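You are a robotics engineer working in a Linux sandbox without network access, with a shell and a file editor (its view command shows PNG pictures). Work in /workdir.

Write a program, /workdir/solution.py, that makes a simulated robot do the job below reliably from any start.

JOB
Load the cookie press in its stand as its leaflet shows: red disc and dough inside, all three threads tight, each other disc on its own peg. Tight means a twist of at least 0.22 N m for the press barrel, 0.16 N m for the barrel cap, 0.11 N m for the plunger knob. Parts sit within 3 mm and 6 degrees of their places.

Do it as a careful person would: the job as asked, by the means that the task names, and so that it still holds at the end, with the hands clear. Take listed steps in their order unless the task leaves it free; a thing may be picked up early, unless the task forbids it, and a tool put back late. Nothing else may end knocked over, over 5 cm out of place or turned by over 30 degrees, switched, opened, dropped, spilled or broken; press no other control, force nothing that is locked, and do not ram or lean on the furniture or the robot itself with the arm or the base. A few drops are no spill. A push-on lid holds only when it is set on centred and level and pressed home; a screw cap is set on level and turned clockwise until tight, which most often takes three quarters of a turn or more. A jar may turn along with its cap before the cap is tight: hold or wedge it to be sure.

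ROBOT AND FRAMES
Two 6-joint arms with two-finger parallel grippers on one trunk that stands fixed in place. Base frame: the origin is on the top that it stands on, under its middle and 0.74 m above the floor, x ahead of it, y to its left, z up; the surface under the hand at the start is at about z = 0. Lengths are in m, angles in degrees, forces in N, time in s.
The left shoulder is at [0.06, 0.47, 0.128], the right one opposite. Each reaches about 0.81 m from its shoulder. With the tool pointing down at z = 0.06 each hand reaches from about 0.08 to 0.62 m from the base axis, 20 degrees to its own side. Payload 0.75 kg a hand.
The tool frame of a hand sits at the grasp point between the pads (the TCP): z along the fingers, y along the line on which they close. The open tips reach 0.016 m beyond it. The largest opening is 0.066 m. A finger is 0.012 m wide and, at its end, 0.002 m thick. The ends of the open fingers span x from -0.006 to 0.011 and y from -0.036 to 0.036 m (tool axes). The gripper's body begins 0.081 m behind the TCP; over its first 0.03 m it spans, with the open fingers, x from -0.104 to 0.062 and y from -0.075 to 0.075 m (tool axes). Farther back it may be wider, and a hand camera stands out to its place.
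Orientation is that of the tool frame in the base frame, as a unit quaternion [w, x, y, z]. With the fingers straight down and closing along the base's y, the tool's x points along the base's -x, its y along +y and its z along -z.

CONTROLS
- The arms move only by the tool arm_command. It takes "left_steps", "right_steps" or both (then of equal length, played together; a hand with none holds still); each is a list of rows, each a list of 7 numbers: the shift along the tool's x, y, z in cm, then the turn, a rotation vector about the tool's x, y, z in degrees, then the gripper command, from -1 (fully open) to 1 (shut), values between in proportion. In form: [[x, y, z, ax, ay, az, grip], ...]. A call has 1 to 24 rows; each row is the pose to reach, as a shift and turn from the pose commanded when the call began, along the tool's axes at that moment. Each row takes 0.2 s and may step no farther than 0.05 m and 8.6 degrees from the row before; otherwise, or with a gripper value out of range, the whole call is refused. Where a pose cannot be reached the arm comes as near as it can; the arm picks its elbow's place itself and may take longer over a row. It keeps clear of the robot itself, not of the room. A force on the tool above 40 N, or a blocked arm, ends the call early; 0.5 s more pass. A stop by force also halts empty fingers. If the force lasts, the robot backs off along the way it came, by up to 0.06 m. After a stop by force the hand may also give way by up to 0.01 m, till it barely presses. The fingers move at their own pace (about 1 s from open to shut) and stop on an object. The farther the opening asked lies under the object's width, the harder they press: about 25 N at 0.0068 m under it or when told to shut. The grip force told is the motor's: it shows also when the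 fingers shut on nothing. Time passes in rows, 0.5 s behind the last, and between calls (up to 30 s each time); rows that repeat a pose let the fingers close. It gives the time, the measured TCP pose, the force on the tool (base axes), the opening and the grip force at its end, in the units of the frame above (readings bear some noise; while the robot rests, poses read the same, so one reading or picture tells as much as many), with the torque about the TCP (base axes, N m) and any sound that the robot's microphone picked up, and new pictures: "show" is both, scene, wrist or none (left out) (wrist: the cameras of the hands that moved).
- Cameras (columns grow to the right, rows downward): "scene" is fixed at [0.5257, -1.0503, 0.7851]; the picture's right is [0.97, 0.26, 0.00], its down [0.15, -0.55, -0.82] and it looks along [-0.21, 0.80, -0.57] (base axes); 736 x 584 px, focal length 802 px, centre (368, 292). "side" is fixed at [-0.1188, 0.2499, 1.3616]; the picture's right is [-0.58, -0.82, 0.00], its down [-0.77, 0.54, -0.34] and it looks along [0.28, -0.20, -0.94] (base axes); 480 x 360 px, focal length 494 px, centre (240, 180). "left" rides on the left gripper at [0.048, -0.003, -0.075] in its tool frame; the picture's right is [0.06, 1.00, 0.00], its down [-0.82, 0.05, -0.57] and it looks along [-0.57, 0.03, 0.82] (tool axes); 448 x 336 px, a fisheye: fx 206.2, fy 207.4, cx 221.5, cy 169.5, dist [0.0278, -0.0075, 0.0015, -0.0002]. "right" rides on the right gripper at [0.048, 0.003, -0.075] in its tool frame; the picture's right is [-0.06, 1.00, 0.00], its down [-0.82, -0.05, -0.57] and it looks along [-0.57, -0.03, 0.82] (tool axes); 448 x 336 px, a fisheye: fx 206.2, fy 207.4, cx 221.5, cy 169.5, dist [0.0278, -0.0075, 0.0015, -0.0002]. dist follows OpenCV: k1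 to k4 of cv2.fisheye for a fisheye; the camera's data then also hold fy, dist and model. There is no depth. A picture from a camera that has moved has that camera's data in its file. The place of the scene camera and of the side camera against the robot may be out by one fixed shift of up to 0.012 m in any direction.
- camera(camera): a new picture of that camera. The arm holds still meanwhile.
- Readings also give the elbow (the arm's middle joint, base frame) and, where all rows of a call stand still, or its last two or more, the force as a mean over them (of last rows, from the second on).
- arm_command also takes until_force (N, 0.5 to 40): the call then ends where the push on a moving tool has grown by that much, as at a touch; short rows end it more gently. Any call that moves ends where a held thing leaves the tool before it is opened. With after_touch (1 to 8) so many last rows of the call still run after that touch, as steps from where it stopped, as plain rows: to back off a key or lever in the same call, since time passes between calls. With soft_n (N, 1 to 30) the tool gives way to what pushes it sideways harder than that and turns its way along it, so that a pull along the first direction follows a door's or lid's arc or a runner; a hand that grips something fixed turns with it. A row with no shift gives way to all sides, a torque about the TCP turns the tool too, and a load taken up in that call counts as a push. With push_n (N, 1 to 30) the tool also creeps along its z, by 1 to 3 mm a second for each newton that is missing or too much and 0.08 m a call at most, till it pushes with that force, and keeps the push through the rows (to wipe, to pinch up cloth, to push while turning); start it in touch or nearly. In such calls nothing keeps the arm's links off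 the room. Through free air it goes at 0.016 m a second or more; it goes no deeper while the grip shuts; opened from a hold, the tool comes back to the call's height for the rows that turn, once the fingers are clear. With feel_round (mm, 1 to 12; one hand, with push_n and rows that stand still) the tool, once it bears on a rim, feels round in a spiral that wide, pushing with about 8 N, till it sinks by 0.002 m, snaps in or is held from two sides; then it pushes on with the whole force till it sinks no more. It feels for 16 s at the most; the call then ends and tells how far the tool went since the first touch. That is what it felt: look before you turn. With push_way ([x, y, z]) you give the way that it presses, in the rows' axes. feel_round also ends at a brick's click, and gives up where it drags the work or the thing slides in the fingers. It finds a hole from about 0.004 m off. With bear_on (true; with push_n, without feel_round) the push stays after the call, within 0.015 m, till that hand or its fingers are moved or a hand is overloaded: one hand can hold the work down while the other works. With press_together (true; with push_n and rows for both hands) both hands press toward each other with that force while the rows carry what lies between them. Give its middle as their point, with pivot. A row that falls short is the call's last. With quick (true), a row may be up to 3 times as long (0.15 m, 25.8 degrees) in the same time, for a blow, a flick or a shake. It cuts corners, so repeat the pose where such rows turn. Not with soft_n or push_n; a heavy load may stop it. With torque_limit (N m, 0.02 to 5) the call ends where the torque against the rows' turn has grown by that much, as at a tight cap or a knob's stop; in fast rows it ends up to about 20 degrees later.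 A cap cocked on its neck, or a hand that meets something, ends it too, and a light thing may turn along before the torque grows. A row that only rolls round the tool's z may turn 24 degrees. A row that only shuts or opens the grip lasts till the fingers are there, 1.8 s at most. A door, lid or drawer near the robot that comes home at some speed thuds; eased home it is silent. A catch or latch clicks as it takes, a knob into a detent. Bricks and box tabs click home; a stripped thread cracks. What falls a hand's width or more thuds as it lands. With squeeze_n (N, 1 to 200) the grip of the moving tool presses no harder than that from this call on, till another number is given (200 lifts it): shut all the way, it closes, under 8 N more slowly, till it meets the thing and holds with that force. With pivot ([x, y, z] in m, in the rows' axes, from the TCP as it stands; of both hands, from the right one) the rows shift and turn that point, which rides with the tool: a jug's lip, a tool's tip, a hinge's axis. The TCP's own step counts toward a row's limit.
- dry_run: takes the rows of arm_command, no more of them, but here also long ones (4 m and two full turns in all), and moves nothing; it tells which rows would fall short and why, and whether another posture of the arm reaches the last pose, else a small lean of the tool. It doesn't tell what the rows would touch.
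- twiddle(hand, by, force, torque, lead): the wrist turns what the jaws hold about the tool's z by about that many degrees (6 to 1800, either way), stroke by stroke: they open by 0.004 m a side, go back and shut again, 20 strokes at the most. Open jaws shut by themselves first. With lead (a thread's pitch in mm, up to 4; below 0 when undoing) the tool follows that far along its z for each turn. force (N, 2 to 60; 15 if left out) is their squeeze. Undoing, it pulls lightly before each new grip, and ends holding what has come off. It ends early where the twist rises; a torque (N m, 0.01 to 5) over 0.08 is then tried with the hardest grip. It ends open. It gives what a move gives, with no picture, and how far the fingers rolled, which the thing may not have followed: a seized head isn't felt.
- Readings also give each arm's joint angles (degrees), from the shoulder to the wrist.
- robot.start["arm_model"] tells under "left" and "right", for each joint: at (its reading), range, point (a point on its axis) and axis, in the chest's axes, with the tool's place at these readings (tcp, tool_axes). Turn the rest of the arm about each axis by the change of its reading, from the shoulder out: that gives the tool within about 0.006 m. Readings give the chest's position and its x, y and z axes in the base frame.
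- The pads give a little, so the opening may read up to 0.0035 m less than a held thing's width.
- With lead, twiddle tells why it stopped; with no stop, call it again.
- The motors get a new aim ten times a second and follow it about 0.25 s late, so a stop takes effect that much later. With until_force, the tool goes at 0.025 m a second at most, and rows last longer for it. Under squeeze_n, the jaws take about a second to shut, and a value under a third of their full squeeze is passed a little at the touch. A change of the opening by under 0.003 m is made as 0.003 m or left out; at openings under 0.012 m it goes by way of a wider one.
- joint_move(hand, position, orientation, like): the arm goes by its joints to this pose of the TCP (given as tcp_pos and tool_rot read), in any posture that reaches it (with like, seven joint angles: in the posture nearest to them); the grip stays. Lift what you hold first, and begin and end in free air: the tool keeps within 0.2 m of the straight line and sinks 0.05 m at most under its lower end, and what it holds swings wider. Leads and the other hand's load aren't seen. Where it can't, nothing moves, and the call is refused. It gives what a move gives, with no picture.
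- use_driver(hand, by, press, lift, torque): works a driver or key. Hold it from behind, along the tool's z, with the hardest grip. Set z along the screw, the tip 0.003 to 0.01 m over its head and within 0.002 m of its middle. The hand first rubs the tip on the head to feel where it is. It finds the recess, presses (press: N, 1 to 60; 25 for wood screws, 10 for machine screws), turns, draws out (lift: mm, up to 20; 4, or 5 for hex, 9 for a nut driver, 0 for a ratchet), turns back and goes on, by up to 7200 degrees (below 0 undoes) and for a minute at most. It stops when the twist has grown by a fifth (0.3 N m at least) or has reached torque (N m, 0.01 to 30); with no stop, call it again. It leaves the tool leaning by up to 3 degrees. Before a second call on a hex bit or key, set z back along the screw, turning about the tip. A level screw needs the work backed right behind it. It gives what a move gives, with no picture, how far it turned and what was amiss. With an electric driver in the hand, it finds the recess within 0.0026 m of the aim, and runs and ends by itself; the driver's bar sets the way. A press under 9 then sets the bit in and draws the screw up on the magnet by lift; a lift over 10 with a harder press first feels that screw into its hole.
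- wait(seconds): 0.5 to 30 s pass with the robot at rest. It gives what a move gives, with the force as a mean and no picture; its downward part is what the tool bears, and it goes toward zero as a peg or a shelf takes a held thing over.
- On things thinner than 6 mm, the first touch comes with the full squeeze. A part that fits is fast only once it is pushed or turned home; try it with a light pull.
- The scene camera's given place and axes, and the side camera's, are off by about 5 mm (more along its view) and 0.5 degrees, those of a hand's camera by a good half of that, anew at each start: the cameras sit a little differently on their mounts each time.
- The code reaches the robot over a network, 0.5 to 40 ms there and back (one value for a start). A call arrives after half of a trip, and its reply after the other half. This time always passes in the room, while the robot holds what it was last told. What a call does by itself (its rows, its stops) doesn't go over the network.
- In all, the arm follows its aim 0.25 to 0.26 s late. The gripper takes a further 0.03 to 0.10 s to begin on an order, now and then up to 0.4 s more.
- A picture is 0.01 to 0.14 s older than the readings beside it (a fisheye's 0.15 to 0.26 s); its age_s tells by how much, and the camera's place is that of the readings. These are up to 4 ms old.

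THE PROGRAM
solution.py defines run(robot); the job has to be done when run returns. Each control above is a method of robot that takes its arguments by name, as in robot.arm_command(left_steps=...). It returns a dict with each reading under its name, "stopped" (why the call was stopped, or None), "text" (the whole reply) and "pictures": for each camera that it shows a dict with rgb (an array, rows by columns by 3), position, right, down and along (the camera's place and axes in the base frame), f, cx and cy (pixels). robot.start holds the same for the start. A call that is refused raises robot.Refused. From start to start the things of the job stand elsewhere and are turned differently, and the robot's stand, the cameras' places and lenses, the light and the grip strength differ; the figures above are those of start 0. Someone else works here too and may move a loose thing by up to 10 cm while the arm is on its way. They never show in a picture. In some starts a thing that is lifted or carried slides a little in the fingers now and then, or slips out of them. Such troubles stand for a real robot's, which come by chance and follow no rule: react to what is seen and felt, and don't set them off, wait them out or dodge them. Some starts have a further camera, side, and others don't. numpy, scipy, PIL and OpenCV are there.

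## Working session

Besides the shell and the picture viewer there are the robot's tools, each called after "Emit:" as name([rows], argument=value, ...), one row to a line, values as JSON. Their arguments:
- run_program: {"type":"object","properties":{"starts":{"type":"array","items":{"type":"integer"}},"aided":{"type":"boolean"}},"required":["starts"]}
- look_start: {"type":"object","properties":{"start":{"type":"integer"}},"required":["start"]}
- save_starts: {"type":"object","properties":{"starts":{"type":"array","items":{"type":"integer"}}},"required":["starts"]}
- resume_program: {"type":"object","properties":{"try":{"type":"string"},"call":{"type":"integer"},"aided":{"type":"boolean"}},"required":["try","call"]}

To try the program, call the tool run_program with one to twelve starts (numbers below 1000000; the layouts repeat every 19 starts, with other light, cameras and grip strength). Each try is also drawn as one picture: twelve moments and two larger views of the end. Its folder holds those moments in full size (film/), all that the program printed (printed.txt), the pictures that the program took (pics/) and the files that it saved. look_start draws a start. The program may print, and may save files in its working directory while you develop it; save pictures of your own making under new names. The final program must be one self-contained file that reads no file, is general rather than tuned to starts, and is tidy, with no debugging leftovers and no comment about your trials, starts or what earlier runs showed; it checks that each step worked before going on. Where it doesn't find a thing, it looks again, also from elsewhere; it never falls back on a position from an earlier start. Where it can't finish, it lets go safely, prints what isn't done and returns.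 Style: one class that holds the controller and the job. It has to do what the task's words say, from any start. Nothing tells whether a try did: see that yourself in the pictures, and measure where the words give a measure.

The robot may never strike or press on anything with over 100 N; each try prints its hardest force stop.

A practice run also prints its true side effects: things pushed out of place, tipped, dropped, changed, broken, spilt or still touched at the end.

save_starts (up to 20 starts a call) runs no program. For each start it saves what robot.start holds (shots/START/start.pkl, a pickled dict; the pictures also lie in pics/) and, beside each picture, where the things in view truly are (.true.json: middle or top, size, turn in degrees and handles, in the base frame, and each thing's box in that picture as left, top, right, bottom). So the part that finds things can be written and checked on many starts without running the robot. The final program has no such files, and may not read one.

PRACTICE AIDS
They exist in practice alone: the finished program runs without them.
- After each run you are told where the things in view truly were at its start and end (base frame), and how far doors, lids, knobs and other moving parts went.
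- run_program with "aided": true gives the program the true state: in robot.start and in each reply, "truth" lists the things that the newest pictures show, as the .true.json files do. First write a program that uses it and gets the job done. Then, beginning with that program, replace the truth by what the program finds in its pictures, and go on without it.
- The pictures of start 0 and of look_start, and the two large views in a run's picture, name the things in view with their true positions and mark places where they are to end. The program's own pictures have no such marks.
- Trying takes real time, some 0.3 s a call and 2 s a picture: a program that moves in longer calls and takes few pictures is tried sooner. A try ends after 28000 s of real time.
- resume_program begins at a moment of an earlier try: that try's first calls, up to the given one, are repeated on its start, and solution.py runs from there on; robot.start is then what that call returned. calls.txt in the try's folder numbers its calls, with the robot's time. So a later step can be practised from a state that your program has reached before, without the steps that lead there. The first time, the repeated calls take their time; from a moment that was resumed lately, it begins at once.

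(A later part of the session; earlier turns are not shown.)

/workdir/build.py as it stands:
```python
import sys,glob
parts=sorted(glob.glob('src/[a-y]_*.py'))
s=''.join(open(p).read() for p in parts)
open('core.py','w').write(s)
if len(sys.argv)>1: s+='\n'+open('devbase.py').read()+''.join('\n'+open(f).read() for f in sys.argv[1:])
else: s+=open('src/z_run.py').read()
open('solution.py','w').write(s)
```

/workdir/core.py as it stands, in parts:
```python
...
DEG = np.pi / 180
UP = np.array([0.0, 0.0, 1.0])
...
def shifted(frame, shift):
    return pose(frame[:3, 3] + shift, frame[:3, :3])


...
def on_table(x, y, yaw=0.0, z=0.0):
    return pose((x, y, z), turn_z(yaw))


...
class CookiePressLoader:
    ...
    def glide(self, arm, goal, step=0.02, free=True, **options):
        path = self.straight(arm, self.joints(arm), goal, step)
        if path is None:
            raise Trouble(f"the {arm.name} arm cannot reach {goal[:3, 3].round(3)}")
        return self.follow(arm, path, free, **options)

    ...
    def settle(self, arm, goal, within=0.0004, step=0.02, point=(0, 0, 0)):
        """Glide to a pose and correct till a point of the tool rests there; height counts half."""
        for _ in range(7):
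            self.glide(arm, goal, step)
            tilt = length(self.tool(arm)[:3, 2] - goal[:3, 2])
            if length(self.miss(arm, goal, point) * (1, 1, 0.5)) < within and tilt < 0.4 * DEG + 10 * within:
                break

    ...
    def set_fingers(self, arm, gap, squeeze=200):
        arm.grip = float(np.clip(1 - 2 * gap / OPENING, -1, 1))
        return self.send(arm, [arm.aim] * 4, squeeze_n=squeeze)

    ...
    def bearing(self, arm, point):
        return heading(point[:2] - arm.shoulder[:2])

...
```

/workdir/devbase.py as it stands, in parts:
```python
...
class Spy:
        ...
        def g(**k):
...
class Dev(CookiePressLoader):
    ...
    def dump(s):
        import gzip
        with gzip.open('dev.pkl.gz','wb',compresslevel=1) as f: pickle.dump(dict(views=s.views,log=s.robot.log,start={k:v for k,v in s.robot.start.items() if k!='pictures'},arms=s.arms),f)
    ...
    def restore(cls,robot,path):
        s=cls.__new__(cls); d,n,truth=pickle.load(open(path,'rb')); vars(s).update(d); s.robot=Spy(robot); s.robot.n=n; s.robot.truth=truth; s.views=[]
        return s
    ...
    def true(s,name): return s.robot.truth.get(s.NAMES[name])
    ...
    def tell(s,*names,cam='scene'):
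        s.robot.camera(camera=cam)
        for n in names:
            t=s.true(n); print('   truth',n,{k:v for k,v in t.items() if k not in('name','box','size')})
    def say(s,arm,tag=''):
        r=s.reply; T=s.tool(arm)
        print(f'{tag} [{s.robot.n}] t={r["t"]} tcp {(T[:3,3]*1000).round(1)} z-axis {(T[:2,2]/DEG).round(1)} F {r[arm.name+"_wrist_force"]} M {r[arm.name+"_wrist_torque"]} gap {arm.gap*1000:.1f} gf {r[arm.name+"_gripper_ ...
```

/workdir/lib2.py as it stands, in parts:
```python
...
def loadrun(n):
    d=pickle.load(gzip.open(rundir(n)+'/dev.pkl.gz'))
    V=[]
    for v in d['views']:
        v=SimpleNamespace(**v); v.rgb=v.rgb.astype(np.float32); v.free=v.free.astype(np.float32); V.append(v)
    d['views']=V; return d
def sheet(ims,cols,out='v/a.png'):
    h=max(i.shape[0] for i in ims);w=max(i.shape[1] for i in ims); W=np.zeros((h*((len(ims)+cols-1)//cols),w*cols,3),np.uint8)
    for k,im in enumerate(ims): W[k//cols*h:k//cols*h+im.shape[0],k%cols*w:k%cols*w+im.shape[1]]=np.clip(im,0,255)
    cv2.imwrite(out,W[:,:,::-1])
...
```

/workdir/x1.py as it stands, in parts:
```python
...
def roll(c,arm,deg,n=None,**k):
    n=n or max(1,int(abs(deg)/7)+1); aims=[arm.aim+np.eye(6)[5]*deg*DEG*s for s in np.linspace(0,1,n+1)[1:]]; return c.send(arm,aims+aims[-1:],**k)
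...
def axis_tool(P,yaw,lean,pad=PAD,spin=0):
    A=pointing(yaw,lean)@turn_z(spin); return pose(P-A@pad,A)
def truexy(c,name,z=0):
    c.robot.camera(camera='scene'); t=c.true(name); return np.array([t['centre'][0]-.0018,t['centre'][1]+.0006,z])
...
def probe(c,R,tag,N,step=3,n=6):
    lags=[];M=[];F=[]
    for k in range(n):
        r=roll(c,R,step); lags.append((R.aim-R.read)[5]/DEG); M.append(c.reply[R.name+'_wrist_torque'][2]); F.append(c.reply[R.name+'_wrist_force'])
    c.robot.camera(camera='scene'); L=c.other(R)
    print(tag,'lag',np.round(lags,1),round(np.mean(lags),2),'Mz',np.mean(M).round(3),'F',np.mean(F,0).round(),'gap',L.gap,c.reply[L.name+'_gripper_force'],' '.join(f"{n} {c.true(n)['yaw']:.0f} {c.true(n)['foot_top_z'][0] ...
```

Emit:
resume_program(try="032_start0", call=835, aided=true)

```text
start 0: the program ran to its end; ended at 1150 s after 261 calls; force stops 0; side effects: none; picture: runs/037_start0/film.png
truly, at the start (base frame, m): press stand middle [0.207, -0.053, 0.028], turned 155.0 degrees; nose ring middle [0.43, 0.34, 0.01], turned -38.0 degrees; blue disc middle [0.234, -0.242, 0.016], turned -112.0 degrees; red disc middle [0.302, -0.269, 0.016], turned -112.0 degrees; green disc middle [0.371, -0.297, 0.016], turned -112.0 degrees; yellow disc middle [0.44, -0.324, 0.016], turned -112.0 degrees; chilled dough log middle [0.257, 0.248, 0.034], turned -75.0 degrees; press plunger middle [0.138, 0.116, 0.045], turned 68.0 degrees; press barrel middle [0.481, 0.205, 0.026], turned -3.0 degrees; barrel cap middle [0.26, 0.122, 0.009], turned 176.0 degrees; plunger knob middle [0.39, 0.127, 0.016], turned -73.0 degrees; white saucer middle [0.257, 0.248, 0.007], turned -75.0 degrees; ribbed drainer middle [0.337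, -0.283, 0.007], turned -112.0 degrees; press leaflet middle [0.634, -0.03, 0.133], turned -90.0 degrees
truly, at the end (base frame, m): press stand middle [0.209, -0.052, 0.028], turned 155.0 degrees; nose ring middle [0.27, -0.079, 0.032], turned -131.0 degrees; blue disc middle [0.234, -0.242, 0.016], turned -112.0 degrees; green disc middle [0.371, -0.297, 0.016], turned -112.0 degrees; yellow disc middle [0.44, -0.324, 0.016], turned -112.0 degrees; chilled dough log middle [0.269, -0.079, 0.061], turned 166.0 degrees; press plunger middle [0.271, -0.078, 0.136], turned -175.0 degrees; press barrel middle [0.27, -0.079, 0.081], turned -139.0 degrees; barrel cap middle [0.27, -0.079, 0.128], turned -106.0 degrees; plunger knob middle [0.271, -0.078, 0.185], turned 63.0 degrees; ribbed drainer middle [0.337, -0.283, 0.007], turned -112.0 degrees; white saucer middle [0.257, 0.248, 0.007], turned -75.0 degrees; press leaflet middle [0.634, -0.03, 0.133], turned -90.0 degrees
 -70 0.114 t1 barrel -129 0.031 t1
      rod in tool [  1.23   0.4  -34.19] [1.9, -3.1, 0.3] [-0.1, 0.11, -0.24]
depth -0.038 gap0 0.0013 lag [1.3 1.3 1.4 1.6 1.4 1.7 1.3 1.7] 1.43 Mz 0.189 F [-2. -3. -2.] gap 0.0008 25.6 knob 138 0.191 t1 plunger -105 0.113 t1 barrel -131 0.031 t0
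      rod in tool [  1.2    0.25 -38.93] [-0.6, 2.6, 2.8] [-0.11, -0.03, -0.15]
depth -0.041 gap0 0.0003 lag [0.7 1.2 1.8 1.7 1.7 1.9 2.  2.2] 1.61 Mz 0.202 F [-1. -3.  1.] gap 0.0 23.6 knob 106 0.195 t1 plunger -133 0.116 t1 barrel -131 0.031 t1
      rod in tool [  2.84  -0.18 -43.  ] [1.5, 0.5, -5.1] [-0.37, -0.02, -0.28]
  back lag [-0.8 -0.7 -0.9 -1. ] -0.9 Mz -0.12 F [-1. -2. -1.] gap 0.0019 24.7 knob 107 0.191 t1 plunger -132 0.113 t1 barrel -131 0.031 t0
  back lag [-1.2 -1.  -0.9 -0.7] -1.0 Mz -0.115 F [-0. -1.  0.] gap 0.0018 24.9 knob 114 0.191 t1 plunger -126 0.113 t1 barrel -130 0.031 t0
  back lag [-1.1 -0.9 -0.7 -1.1] -1.0 Mz -0.125 F [-1. -1. -1.] gap 0.0018 25.4 knob 119 0.191 t1 plunger -120 0.112 t1 barrel -130 0.031 t0
  on lag [0.4 1.  1.3 1.2] 0.93 Mz 0.068 F [-1. -2. -0.] gap 0.0016 25.0 knob 116 0.191 t1 plunger -124 0.112 t1 barrel -130 0.031 t1
  on lag [1.2 1.  1.3 0.9] 1.05 Mz 0.14 F [-1. -2. -1.] gap 0.0013 25.3 knob 110 0.191 t1 plunger -130 0.112 t1 barrel -130 0.031 t0
  on lag [1.  0.8 1.4 1.1] 1.03 Mz 0.128 F [-1. -0. -1.] gap 0.0013 25.3 knob 104 0.191 t1 plunger -135 0.112 t1 barrel -130 0.031 t1
depth -0.034 gap0 0.0021 lag [1.8 1.6 1.5 1.1 1.4 1.8 1.7 1.4] 1.49 Mz 0.176 F [-0.  0. -0.] gap 0.0011 24.4 knob 72 0.191 t0 plunger -167 0.112 t0 barrel -132 0.031 t2
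      rod in tool [  0.24   0.41 -38.22] [0.8, -1.6, -0.3] [-0.03, 0.12, -0.15]
  back lag [-0.1 -1.2 -1.2 -1.2] -0.97 Mz -0.12 F [-0.  1. -1.] gap 0.0011 25.1 knob 76 0.191 t0 plunger -164 0.112 t0 barrel -132 0.031 t2
  back lag [-1.  -0.9 -1.2 -0.9] -1.05 Mz -0.155 F [-1. -0. -2.] gap 0.0011 25.1 knob 82 0.19 t1 plunger -157 0.112 t1 barrel -132 0.031 t2
  back lag [-1.  -1.4 -1.4 -1.4] -1.35 Mz -0.17 F [ 0.  0. -1.] gap 0.0008 25.2 knob 87 0.19 t1 plunger -152 0.112 t1 barrel -131 0.031 t3
  back lag [-1.5 -1.5 -1.2 -1.6] -1.5 Mz -0.208 F [-0. -0. -2.] gap 0.0008 25.6 knob 93 0.19 t2 plunger -148 0.112 t2 barrel -131 0.031 t3
  on lag [1.4 0.8 1.4 1.8] 1.3 Mz 0.16 F [0. 1. 0.] gap 0.0008 25.1 knob 81 0.19 t1 plunger -160 0.112 t1 barrel -133 0.031 t3
  on lag [1.8 2.  1.9 2. ] 1.88 Mz 0.238 F [0. 1. 1.] gap 0.0008 24.7 knob 65 0.19 t1 plunger -173 0.112 t1 barrel -139 0.031 t3
0.0
```

```bash
cd /workdir && head -19 runs/037_start0/printed.txt | cut -c1-200; python3 - <<'EOF'
from lib2 import *
d=loadrun(37); V=d['views']
sheet([cv2.resize(np.clip(v.rgb*1.8,0,255).astype(np.uint8)[::-1,::-1],None,fx=1.7,fy=1.7,interpolation=cv2.INTER_CUBIC) for v in V],2)
EOF
```

```text
  back lag [-0.8 -0.8 -1.1 -1. ] -0.89 Mz -0.098 F [1. 2. 2.] gap 0.0013 25.5 knob -106 0.196 t1 plunger 8 0.118 t1 barrel -83 0.031 t0
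  back lag [-1.  -1.1 -0.8 -0.8] -0.89 Mz -0.12 F [2. 2. 1.] gap 0.0012 24.8 knob -100 0.197 t2 plunger 10 0.119 t1 barrel -83 0.031 t0
  back lag [-1.  -0.6 -0.6 -0.5] -0.64 Mz -0.075 F [0. 2. 0.] gap 0.0012 24.9 knob -93 0.198 t2 plunger 10 0.12 t1 barrel -83 0.031 t0
  on lag [0.6 0.7 0.9 0.7] 0.76 Mz 0.055 F [1. 1. 1.] gap 0.0012 25.5 knob -98 0.199 t1 plunger 10 0.12 t1 barrel -83 0.031 t0
  on lag [1.  0.7 1.  0.8] 0.91 Mz 0.082 F [0. 0. 1.] gap 0.0012 25.2 knob -104 0.199 t1 plunger 8 0.121 t1 barrel -84 0.031 t1
  on lag [1.  1.  0.9 0.9] 0.98 Mz 0.12 F [-0. -1. -1.] gap 0.0011 25.3 knob -110 0.2 t1 plunger 3 0.121 t1 barrel -88 0.031 t1
depth -0.034 gap0 0.0013 lag [1.2 1.2 1.2 0.9 0.9 1.2 1.3 0.8] 1.12 Mz 0.139 F [-0.  0. -0.] gap 0.0004 24.8 knob -142 0.201 t1 plunger -24 0.122 t1 barrel -115 0.032 t1
      rod in tool [  6.65   0.36 -39.31] [-0.2, -2.9, -3.0] [-0.13, -0.14, -0.12]
  back lag [-0.5 -1.  -1.  -1.1] -0.87 Mz -0.122 F [-1.  1. -1.] gap 0.0003 25.0 knob -138 0.201 t1 plunger -20 0.123 t1 barrel -113 0.032 t2
  back lag [-1.2 -1.4 -1.3 -1.3] -1.27 Mz -0.162 F [-0.  3.  0.] gap 0.0001 24.7 knob -132 0.201 t1 plunger -16 0.123 t1 barrel -109 0.032 t2
  back lag [-1.3 -1.2 -1.  -0.9] -1.07 Mz -0.15 F [-1.  2. -0.] gap 0.0001 24.6 knob -126 0.201 t1 plunger -16 0.123 t1 barrel -109 0.033 t2
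  back lag [-0.8 -1.  -0.5 -0.7] -0.72 Mz -0.08 F [-0.  3.  0.] gap 0.0001 25.0 knob -119 0.201 t1 plunger -16 0.123 t1 barrel -109 0.033 t2
  on lag [0.7 1.  0.9 0.9] 0.91 Mz 0.092 F [0. 3. 1.] gap 0.0001 24.3 knob -134 0.201 t1 plunger -20 0.123 t1 barrel -112 0.033 t1
  on lag [1.1 0.7 1.  0.5] 0.86 Mz 0.11 F [0. 4. 1.] gap 0.0 23.6 knob -150 0.201 t1 plunger -36 0.123 t1 barrel -126 0.033 t2
depth -0.031 gap0 0.0022 lag [0.9 0.7 1.2 1.4 1.1 1.2 1.  1.1] 1.09 Mz 0.131 F [-1. -0. -0.] gap 0.0018 25.2 knob 173 0.193 t1 plunger -70 0.114 t1 barrel -129 0.031 t1
      rod in tool [  1.23   0.4  -34.19] [1.9, -3.1, 0.3] [-0.1, 0.11, -0.24]
depth -0.038 gap0 0.0013 lag [1.3 1.3 1.4 1.6 1.4 1.7 1.3 1.7] 1.43 Mz 0.189 F [-2. -3. -2.] gap 0.0008 25.6 knob 138 0.191 t1 plunger -105 0.113 t1 barrel -131 0.031 t0
      rod in tool [  1.2    0.25 -38.93] [-0.6, 2.6, 2.8] [-0.11, -0.03, -0.15]
depth -0.041 gap0 0.0003 lag [0.7 1.2 1.8 1.7 1.7 1.9 2.  2.2] 1.61 Mz 0.202 F [-1. -3.  1.] gap 0.0 23.6 knob 106 0.195 t1 plunger -133 0.116 t1 barrel -131 0.031 t1
```

View /workdir/v/a.png

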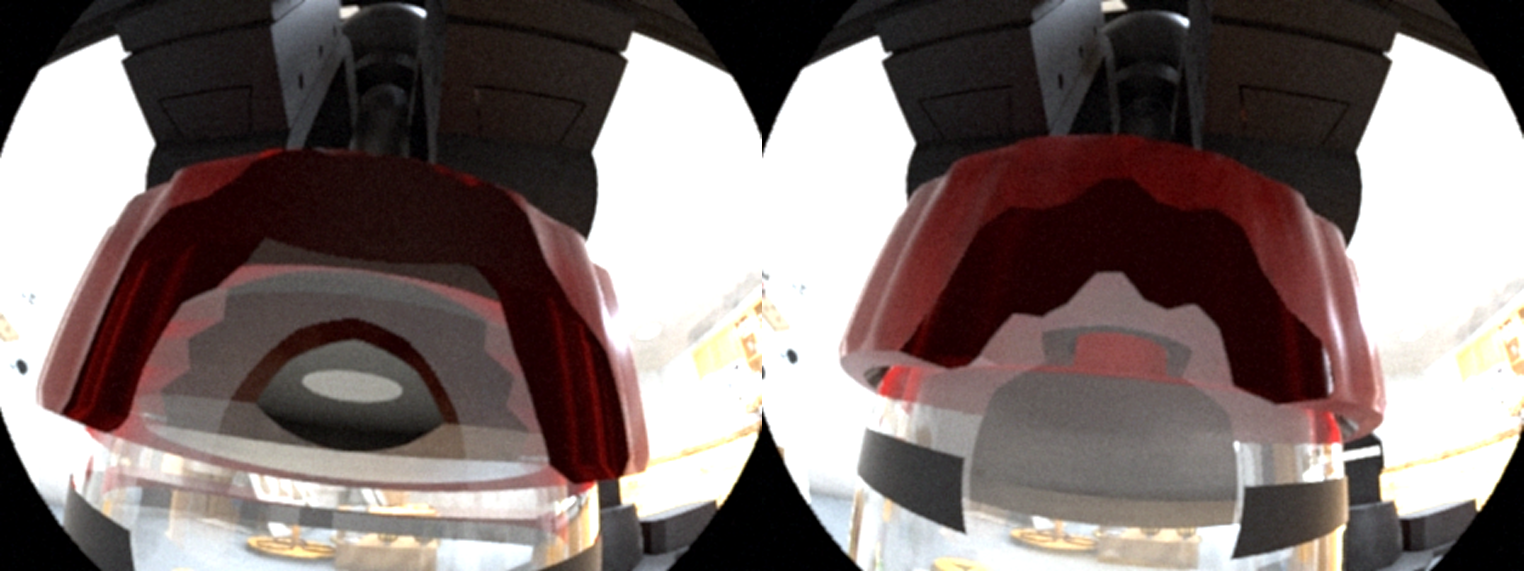

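```bash
cd /workdir && cat > e4.py <<'EOF'
def run(robot):
    c=Dev.restore(robot,'/workdir/runs/028_start0/ck_dough.pkl'); L,R=c.arms
    c.set_fingers(L,0,200); c.set_fingers(L,0,200); c.say(L); c.tell('dough'); print(c.true('dough'))
EOF
python3 build.py x1.py e4.py
```

```text
(no output)
```

Emit:
resume_program(try="028_start0", call=387, aided=true)

```text
start 0: the program ran to its end; ended at 402 s after 3 calls; force stops 0; side effects: press dough broken; press dough is still touched; picture: runs/038_start0/film.png
truly, at the start (base frame, m): press stand middle [0.207, -0.053, 0.028], turned 155.0 degrees; nose ring middle [0.43, 0.34, 0.01], turned -38.0 degrees; blue disc middle [0.234, -0.242, 0.016], turned -112.0 degrees; red disc middle [0.302, -0.269, 0.016], turned -112.0 degrees; green disc middle [0.371, -0.297, 0.016], turned -112.0 degrees; yellow disc middle [0.44, -0.324, 0.016], turned -112.0 degrees; chilled dough log middle [0.257, 0.248, 0.034], turned -75.0 degrees; press plunger middle [0.138, 0.116, 0.045], turned 68.0 degrees; press barrel middle [0.481, 0.205, 0.026], turned -3.0 degrees; barrel cap middle [0.26, 0.122, 0.009], turned 176.0 degrees; plunger knob middle [0.39, 0.127, 0.016], turned -73.0 degrees; white saucer middle [0.257, 0.248, 0.007], turned -75.0 degrees; ribbed drainer middle [0.337, -0.283, 0.007], turned -112.0 degrees; press leaflet middle [0.634, -0.03, 0.133], turned -90.0 degrees
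truly, at the end (base frame, m): press stand middle [0.209, -0.051, 0.028], turned 156.0 degrees; nose ring middle [0.27, -0.079, 0.032], turned -34.0 degrees; blue disc middle [0.234, -0.242, 0.016], turned -112.0 degrees; red disc middle [0.269, -0.079, 0.028], turned -52.0 degrees; green disc middle [0.371, -0.297, 0.016], turned -112.0 degrees; yellow disc middle [0.44, -0.324, 0.016], turned -112.0 degrees; chilled dough log middle [0.271, -0.078, 0.17], turned -96.0 degrees; press plunger middle [0.138, 0.116, 0.045], turned 68.0 degrees; press barrel middle [0.27, -0.079, 0.081], turned -41.0 degrees; barrel cap middle [0.26, 0.122, 0.009], turned 176.0 degrees; plunger knob middle [0.39, 0.127, 0.016], turned -73.0 degrees; sugar bee middle [0.305, -0.58, 0.038], turned 0.0 degrees; sugar bee middle [0.253, -0.58, 0.038], turned 0.0 degrees; cake pillar middle [0.357, -0.58, 0.05], turned -90.0 degrees; ribbed drainer middle [0.337, -0.283, 0.007], turned -112.0 degrees; sugar bee middle [0.305, -0.635, 0.038], turned 0.0 degrees
 [389] t=401.9 tcp [268.6 -77.4 200.8] z-axis [  8.9 -23.1] F [1.1, -2.0, -0.6] M [-0.03, 0.03, -0.03] gap 23.6 gf 21.0 stop None
   truth dough {'centre': [0.271, -0.078, 0.17], 'yaw': -96.0, 'tilt': 2, 'foot_top_z': [0.139, 0.201]}
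{'name': 'chilled dough log', 'centre': [0.271, -0.078, 0.17], 'size': [0.043, 0.043, 0.06], 'yaw': -96.0, 'tilt': 2, 'foot_top_z': [0.139, 0.201]}
```

```bash
cd /workdir && cat > e4.py <<'EOF'
def run(robot):
    c=Dev.restore(robot,'/workdir/runs/032_start0/ck_knobtight.pkl'); L,R=c.arms
    try:
        N=['knob','plunger','barrel']; P=truexy(c,'plunger')
        c.set_fingers(L,.03); yaw=c.bearing(L,P)-15*DEG
        for press,side in ((0,0),(.003,0),(.003,.004),(.003,.008),(.006,0),(.006,.004),(.006,.008),(0,.008)):
            c.set_fingers(R,.056); P=truexy(c,'barrel'); g=axis_tool(P+.190*UP,c.bearing(R,P),0,np.array([.001,0,.01]),-20*DEG); h=axis_tool(P+.149*UP,yaw,85*DEG)
            roll(c,R,-20-R.read[5]/DEG); c.settle(R,g,.0008); c.settle(L,h,.0008); c.set_fingers(R,0)
            way=g[:3,1]
            c.glide(R,shifted(g,-press*UP+side*way),free=False); c.glide(L,shifted(h,side*way*.27),free=False)
            probe(c,R,f'press {press} side {side} alone',N,3,4)
            c.set_fingers(L,0); probe(c,R,f'      held',N,3,8); print('        L',c.reply['left_wrist_force'])
            c.set_fingers(L,.03); c.glide(R,g@on_table(0,0,36*DEG),free=False)
        c.set_fingers(R,.056)
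    except Exception: traceback.print_exc(file=sys.stdout,chain=False)
    c.dump()
EOF
python3 build.py x1.py e4.py
```

```text
(no output)
```

Emit:
resume_program(try="032_start0", call=835, aided=true)

```text
start 0: the program ran to its end; ended at 1145 s after 239 calls; force stops 0; side effects: none; picture: runs/039_start0/film.png
truly, at the start (base frame, m): press stand middle [0.207, -0.053, 0.028], turned 155.0 degrees; nose ring middle [0.43, 0.34, 0.01], turned -38.0 degrees; blue disc middle [0.234, -0.242, 0.016], turned -112.0 degrees; red disc middle [0.302, -0.269, 0.016], turned -112.0 degrees; green disc middle [0.371, -0.297, 0.016], turned -112.0 degrees; yellow disc middle [0.44, -0.324, 0.016], turned -112.0 degrees; chilled dough log middle [0.257, 0.248, 0.034], turned -75.0 degrees; press plunger middle [0.138, 0.116, 0.045], turned 68.0 degrees; press barrel middle [0.481, 0.205, 0.026], turned -3.0 degrees; barrel cap middle [0.26, 0.122, 0.009], turned 176.0 degrees; plunger knob middle [0.39, 0.127, 0.016], turned -73.0 degrees; white saucer middle [0.257, 0.248, 0.007], turned -75.0 degrees; ribbed drainer middle [0.337, -0.283, 0.007], turned -112.0 degrees; press leaflet middle [0.634, -0.03, 0.133], turned -90.0 degrees
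truly, at the end (base frame, m): press stand middle [0.207, -0.051, 0.028], turned 155.0 degrees; nose ring middle [0.268, -0.079, 0.032], turned -78.0 degrees; blue disc middle [0.234, -0.242, 0.016], turned -112.0 degrees; green disc middle [0.371, -0.297, 0.016], turned -112.0 degrees; yellow disc middle [0.44, -0.324, 0.016], turned -112.0 degrees; chilled dough log middle [0.267, -0.081, 0.061], turned -145.0 degrees; press plunger middle [0.269, -0.079, 0.136], turned 80.0 degrees; press barrel middle [0.268, -0.079, 0.081], turned -86.0 degrees; barrel cap middle [0.268, -0.079, 0.128], turned -54.0 degrees; plunger knob middle [0.269, -0.079, 0.185], turned -37.0 degrees; ribbed drainer middle [0.337, -0.283, 0.007], turned -112.0 degrees; white saucer middle [0.257, 0.248, 0.007], turned -75.0 degrees; press leaflet middle [0.634, -0.03, 0.133], turned -90.0 degrees
 t0 barrel -84 0.031 t0
      held lag [0.9 0.7 1.1 1.1 1.2 1.2 1.  0.7] 0.95 Mz 0.091 F [-0.  1. -3.] gap 0.0109 24.8 knob -146 0.172 t0 plunger -32 0.093 t0 barrel -84 0.031 t0
        L [0.2, -0.1, 2.8]
press 0.003 side 0 alone lag [0.2 0.5 0.3 0.2] 0.27 Mz 0.008 F [1. 2. 1.] gap 0.0298 0.0 knob -158 0.168 t0 plunger -44 0.09 t0 barrel -84 0.031 t0
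      held lag [1.  0.7 1.  1.1 1.2 0.9 1.2 0.9] 0.97 Mz 0.081 F [ 1.  2. -1.] gap 0.0109 24.9 knob 178 0.169 t0 plunger -67 0.09 t0 barrel -84 0.031 t0
        L [0.5, -0.5, 1.9]
press 0.003 side 0.004 alone lag [0.4 0.4 0.5 0.5] 0.44 Mz 0.023 F [2. 1. 1.] gap 0.03 0.0 knob 166 0.169 t1 plunger -79 0.09 t1 barrel -85 0.031 t0
      held lag [1.3 1.  1.  0.9 1.  1.3 1.4 1.3] 1.14 Mz 0.095 F [2. 1. 1.] gap 0.0109 24.9 knob 143 0.169 t1 plunger -101 0.091 t1 barrel -85 0.031 t1
        L [1.2, -1.9, -0.1]
press 0.003 side 0.008 alone lag [0.6 0.5 0.4 0.4] 0.5 Mz 0.002 F [3. 2. 2.] gap 0.0298 0.0 knob 129 0.169 t1 plunger -114 0.091 t1 barrel -85 0.031 t1
      held lag [1.1 0.9 1.  1.2 1.1 1.2 0.9 1.2] 1.1 Mz 0.105 F [2. 2. 0.] gap 0.0109 24.8 knob 106 0.17 t1 plunger -137 0.091 t1 barrel -85 0.031 t1
        L [0.8, -2.1, 0.0]
press 0.006 side 0 alone lag [0.5 0.7 0.5 0.7] 0.64 Mz 0.018 F [2. 3. 4.] gap 0.03 0.0 knob 94 0.168 t1 plunger -149 0.089 t1 barrel -85 0.031 t0
      held lag [0.9 1.2 0.6 0.7 0.7 0.8 0.5 0.9] 0.83 Mz 0.085 F [1. 1. 3.] gap 0.0109 25.4 knob 71 0.168 t1 plunger -173 0.09 t1 barrel -85 0.031 t0
        L [1.6, -2.6, -0.3]
press 0.006 side 0.004 alone lag [0.5 0.5 0.6 0.2] 0.49 Mz 0.022 F [2. 2. 2.] gap 0.0298 0.0 knob 57 0.168 t1 plunger 174 0.089 t1 barrel -86 0.031 t1
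      held lag [0.8 1.  0.6 0.5 0.9 1.  0.7 0.7] 0.82 Mz 0.085 F [2. 2. 2.] gap 0.0109 25.2 knob 34 0.168 t1 plunger 151 0.09 t1 barrel -86 0.031 t1
        L [1.5, -0.7, -0.4]
press 0.006 side 0.008 alone lag [0.6 0.5 0.4 0.4] 0.46 Mz 0.025 F [2. 2. 2.] gap 0.0298 0.0 knob 22 0.168 t1 plunger 139 0.089 t1 barrel -86 0.031 t1
      held lag [0.6 0.9 0.6 0.6 0.6 0.8 0.6 0.9] 0.69 Mz 0.074 F [2. 1. 3.] gap 0.0109 24.8 knob -2 0.168 t2 plunger 115 0.09 t2 barrel -86 0.031 t2
        L [0.1, -1.2, -0.1]
press 0 side 0.008 alone lag [0.2 0.3 0.3 0.3] 0.24 Mz 0.025 F [ 3.  3. -0.] gap 0.03 0.1 knob -14 0.17 t1 plunger 103 0.092 t1 barrel -86 0.031 t2
      held lag [1.  1.  0.6 0.8 0.9 1.  0.9 1. ] 0.86 Mz 0.114 F [ 2.  1. -1.] gap 0.0109 24.3 knob -37 0.171 t2 plunger 80 0.092 t2 barrel -86 0.031 t2
        L [0.5, -1.3, 0.3]
```

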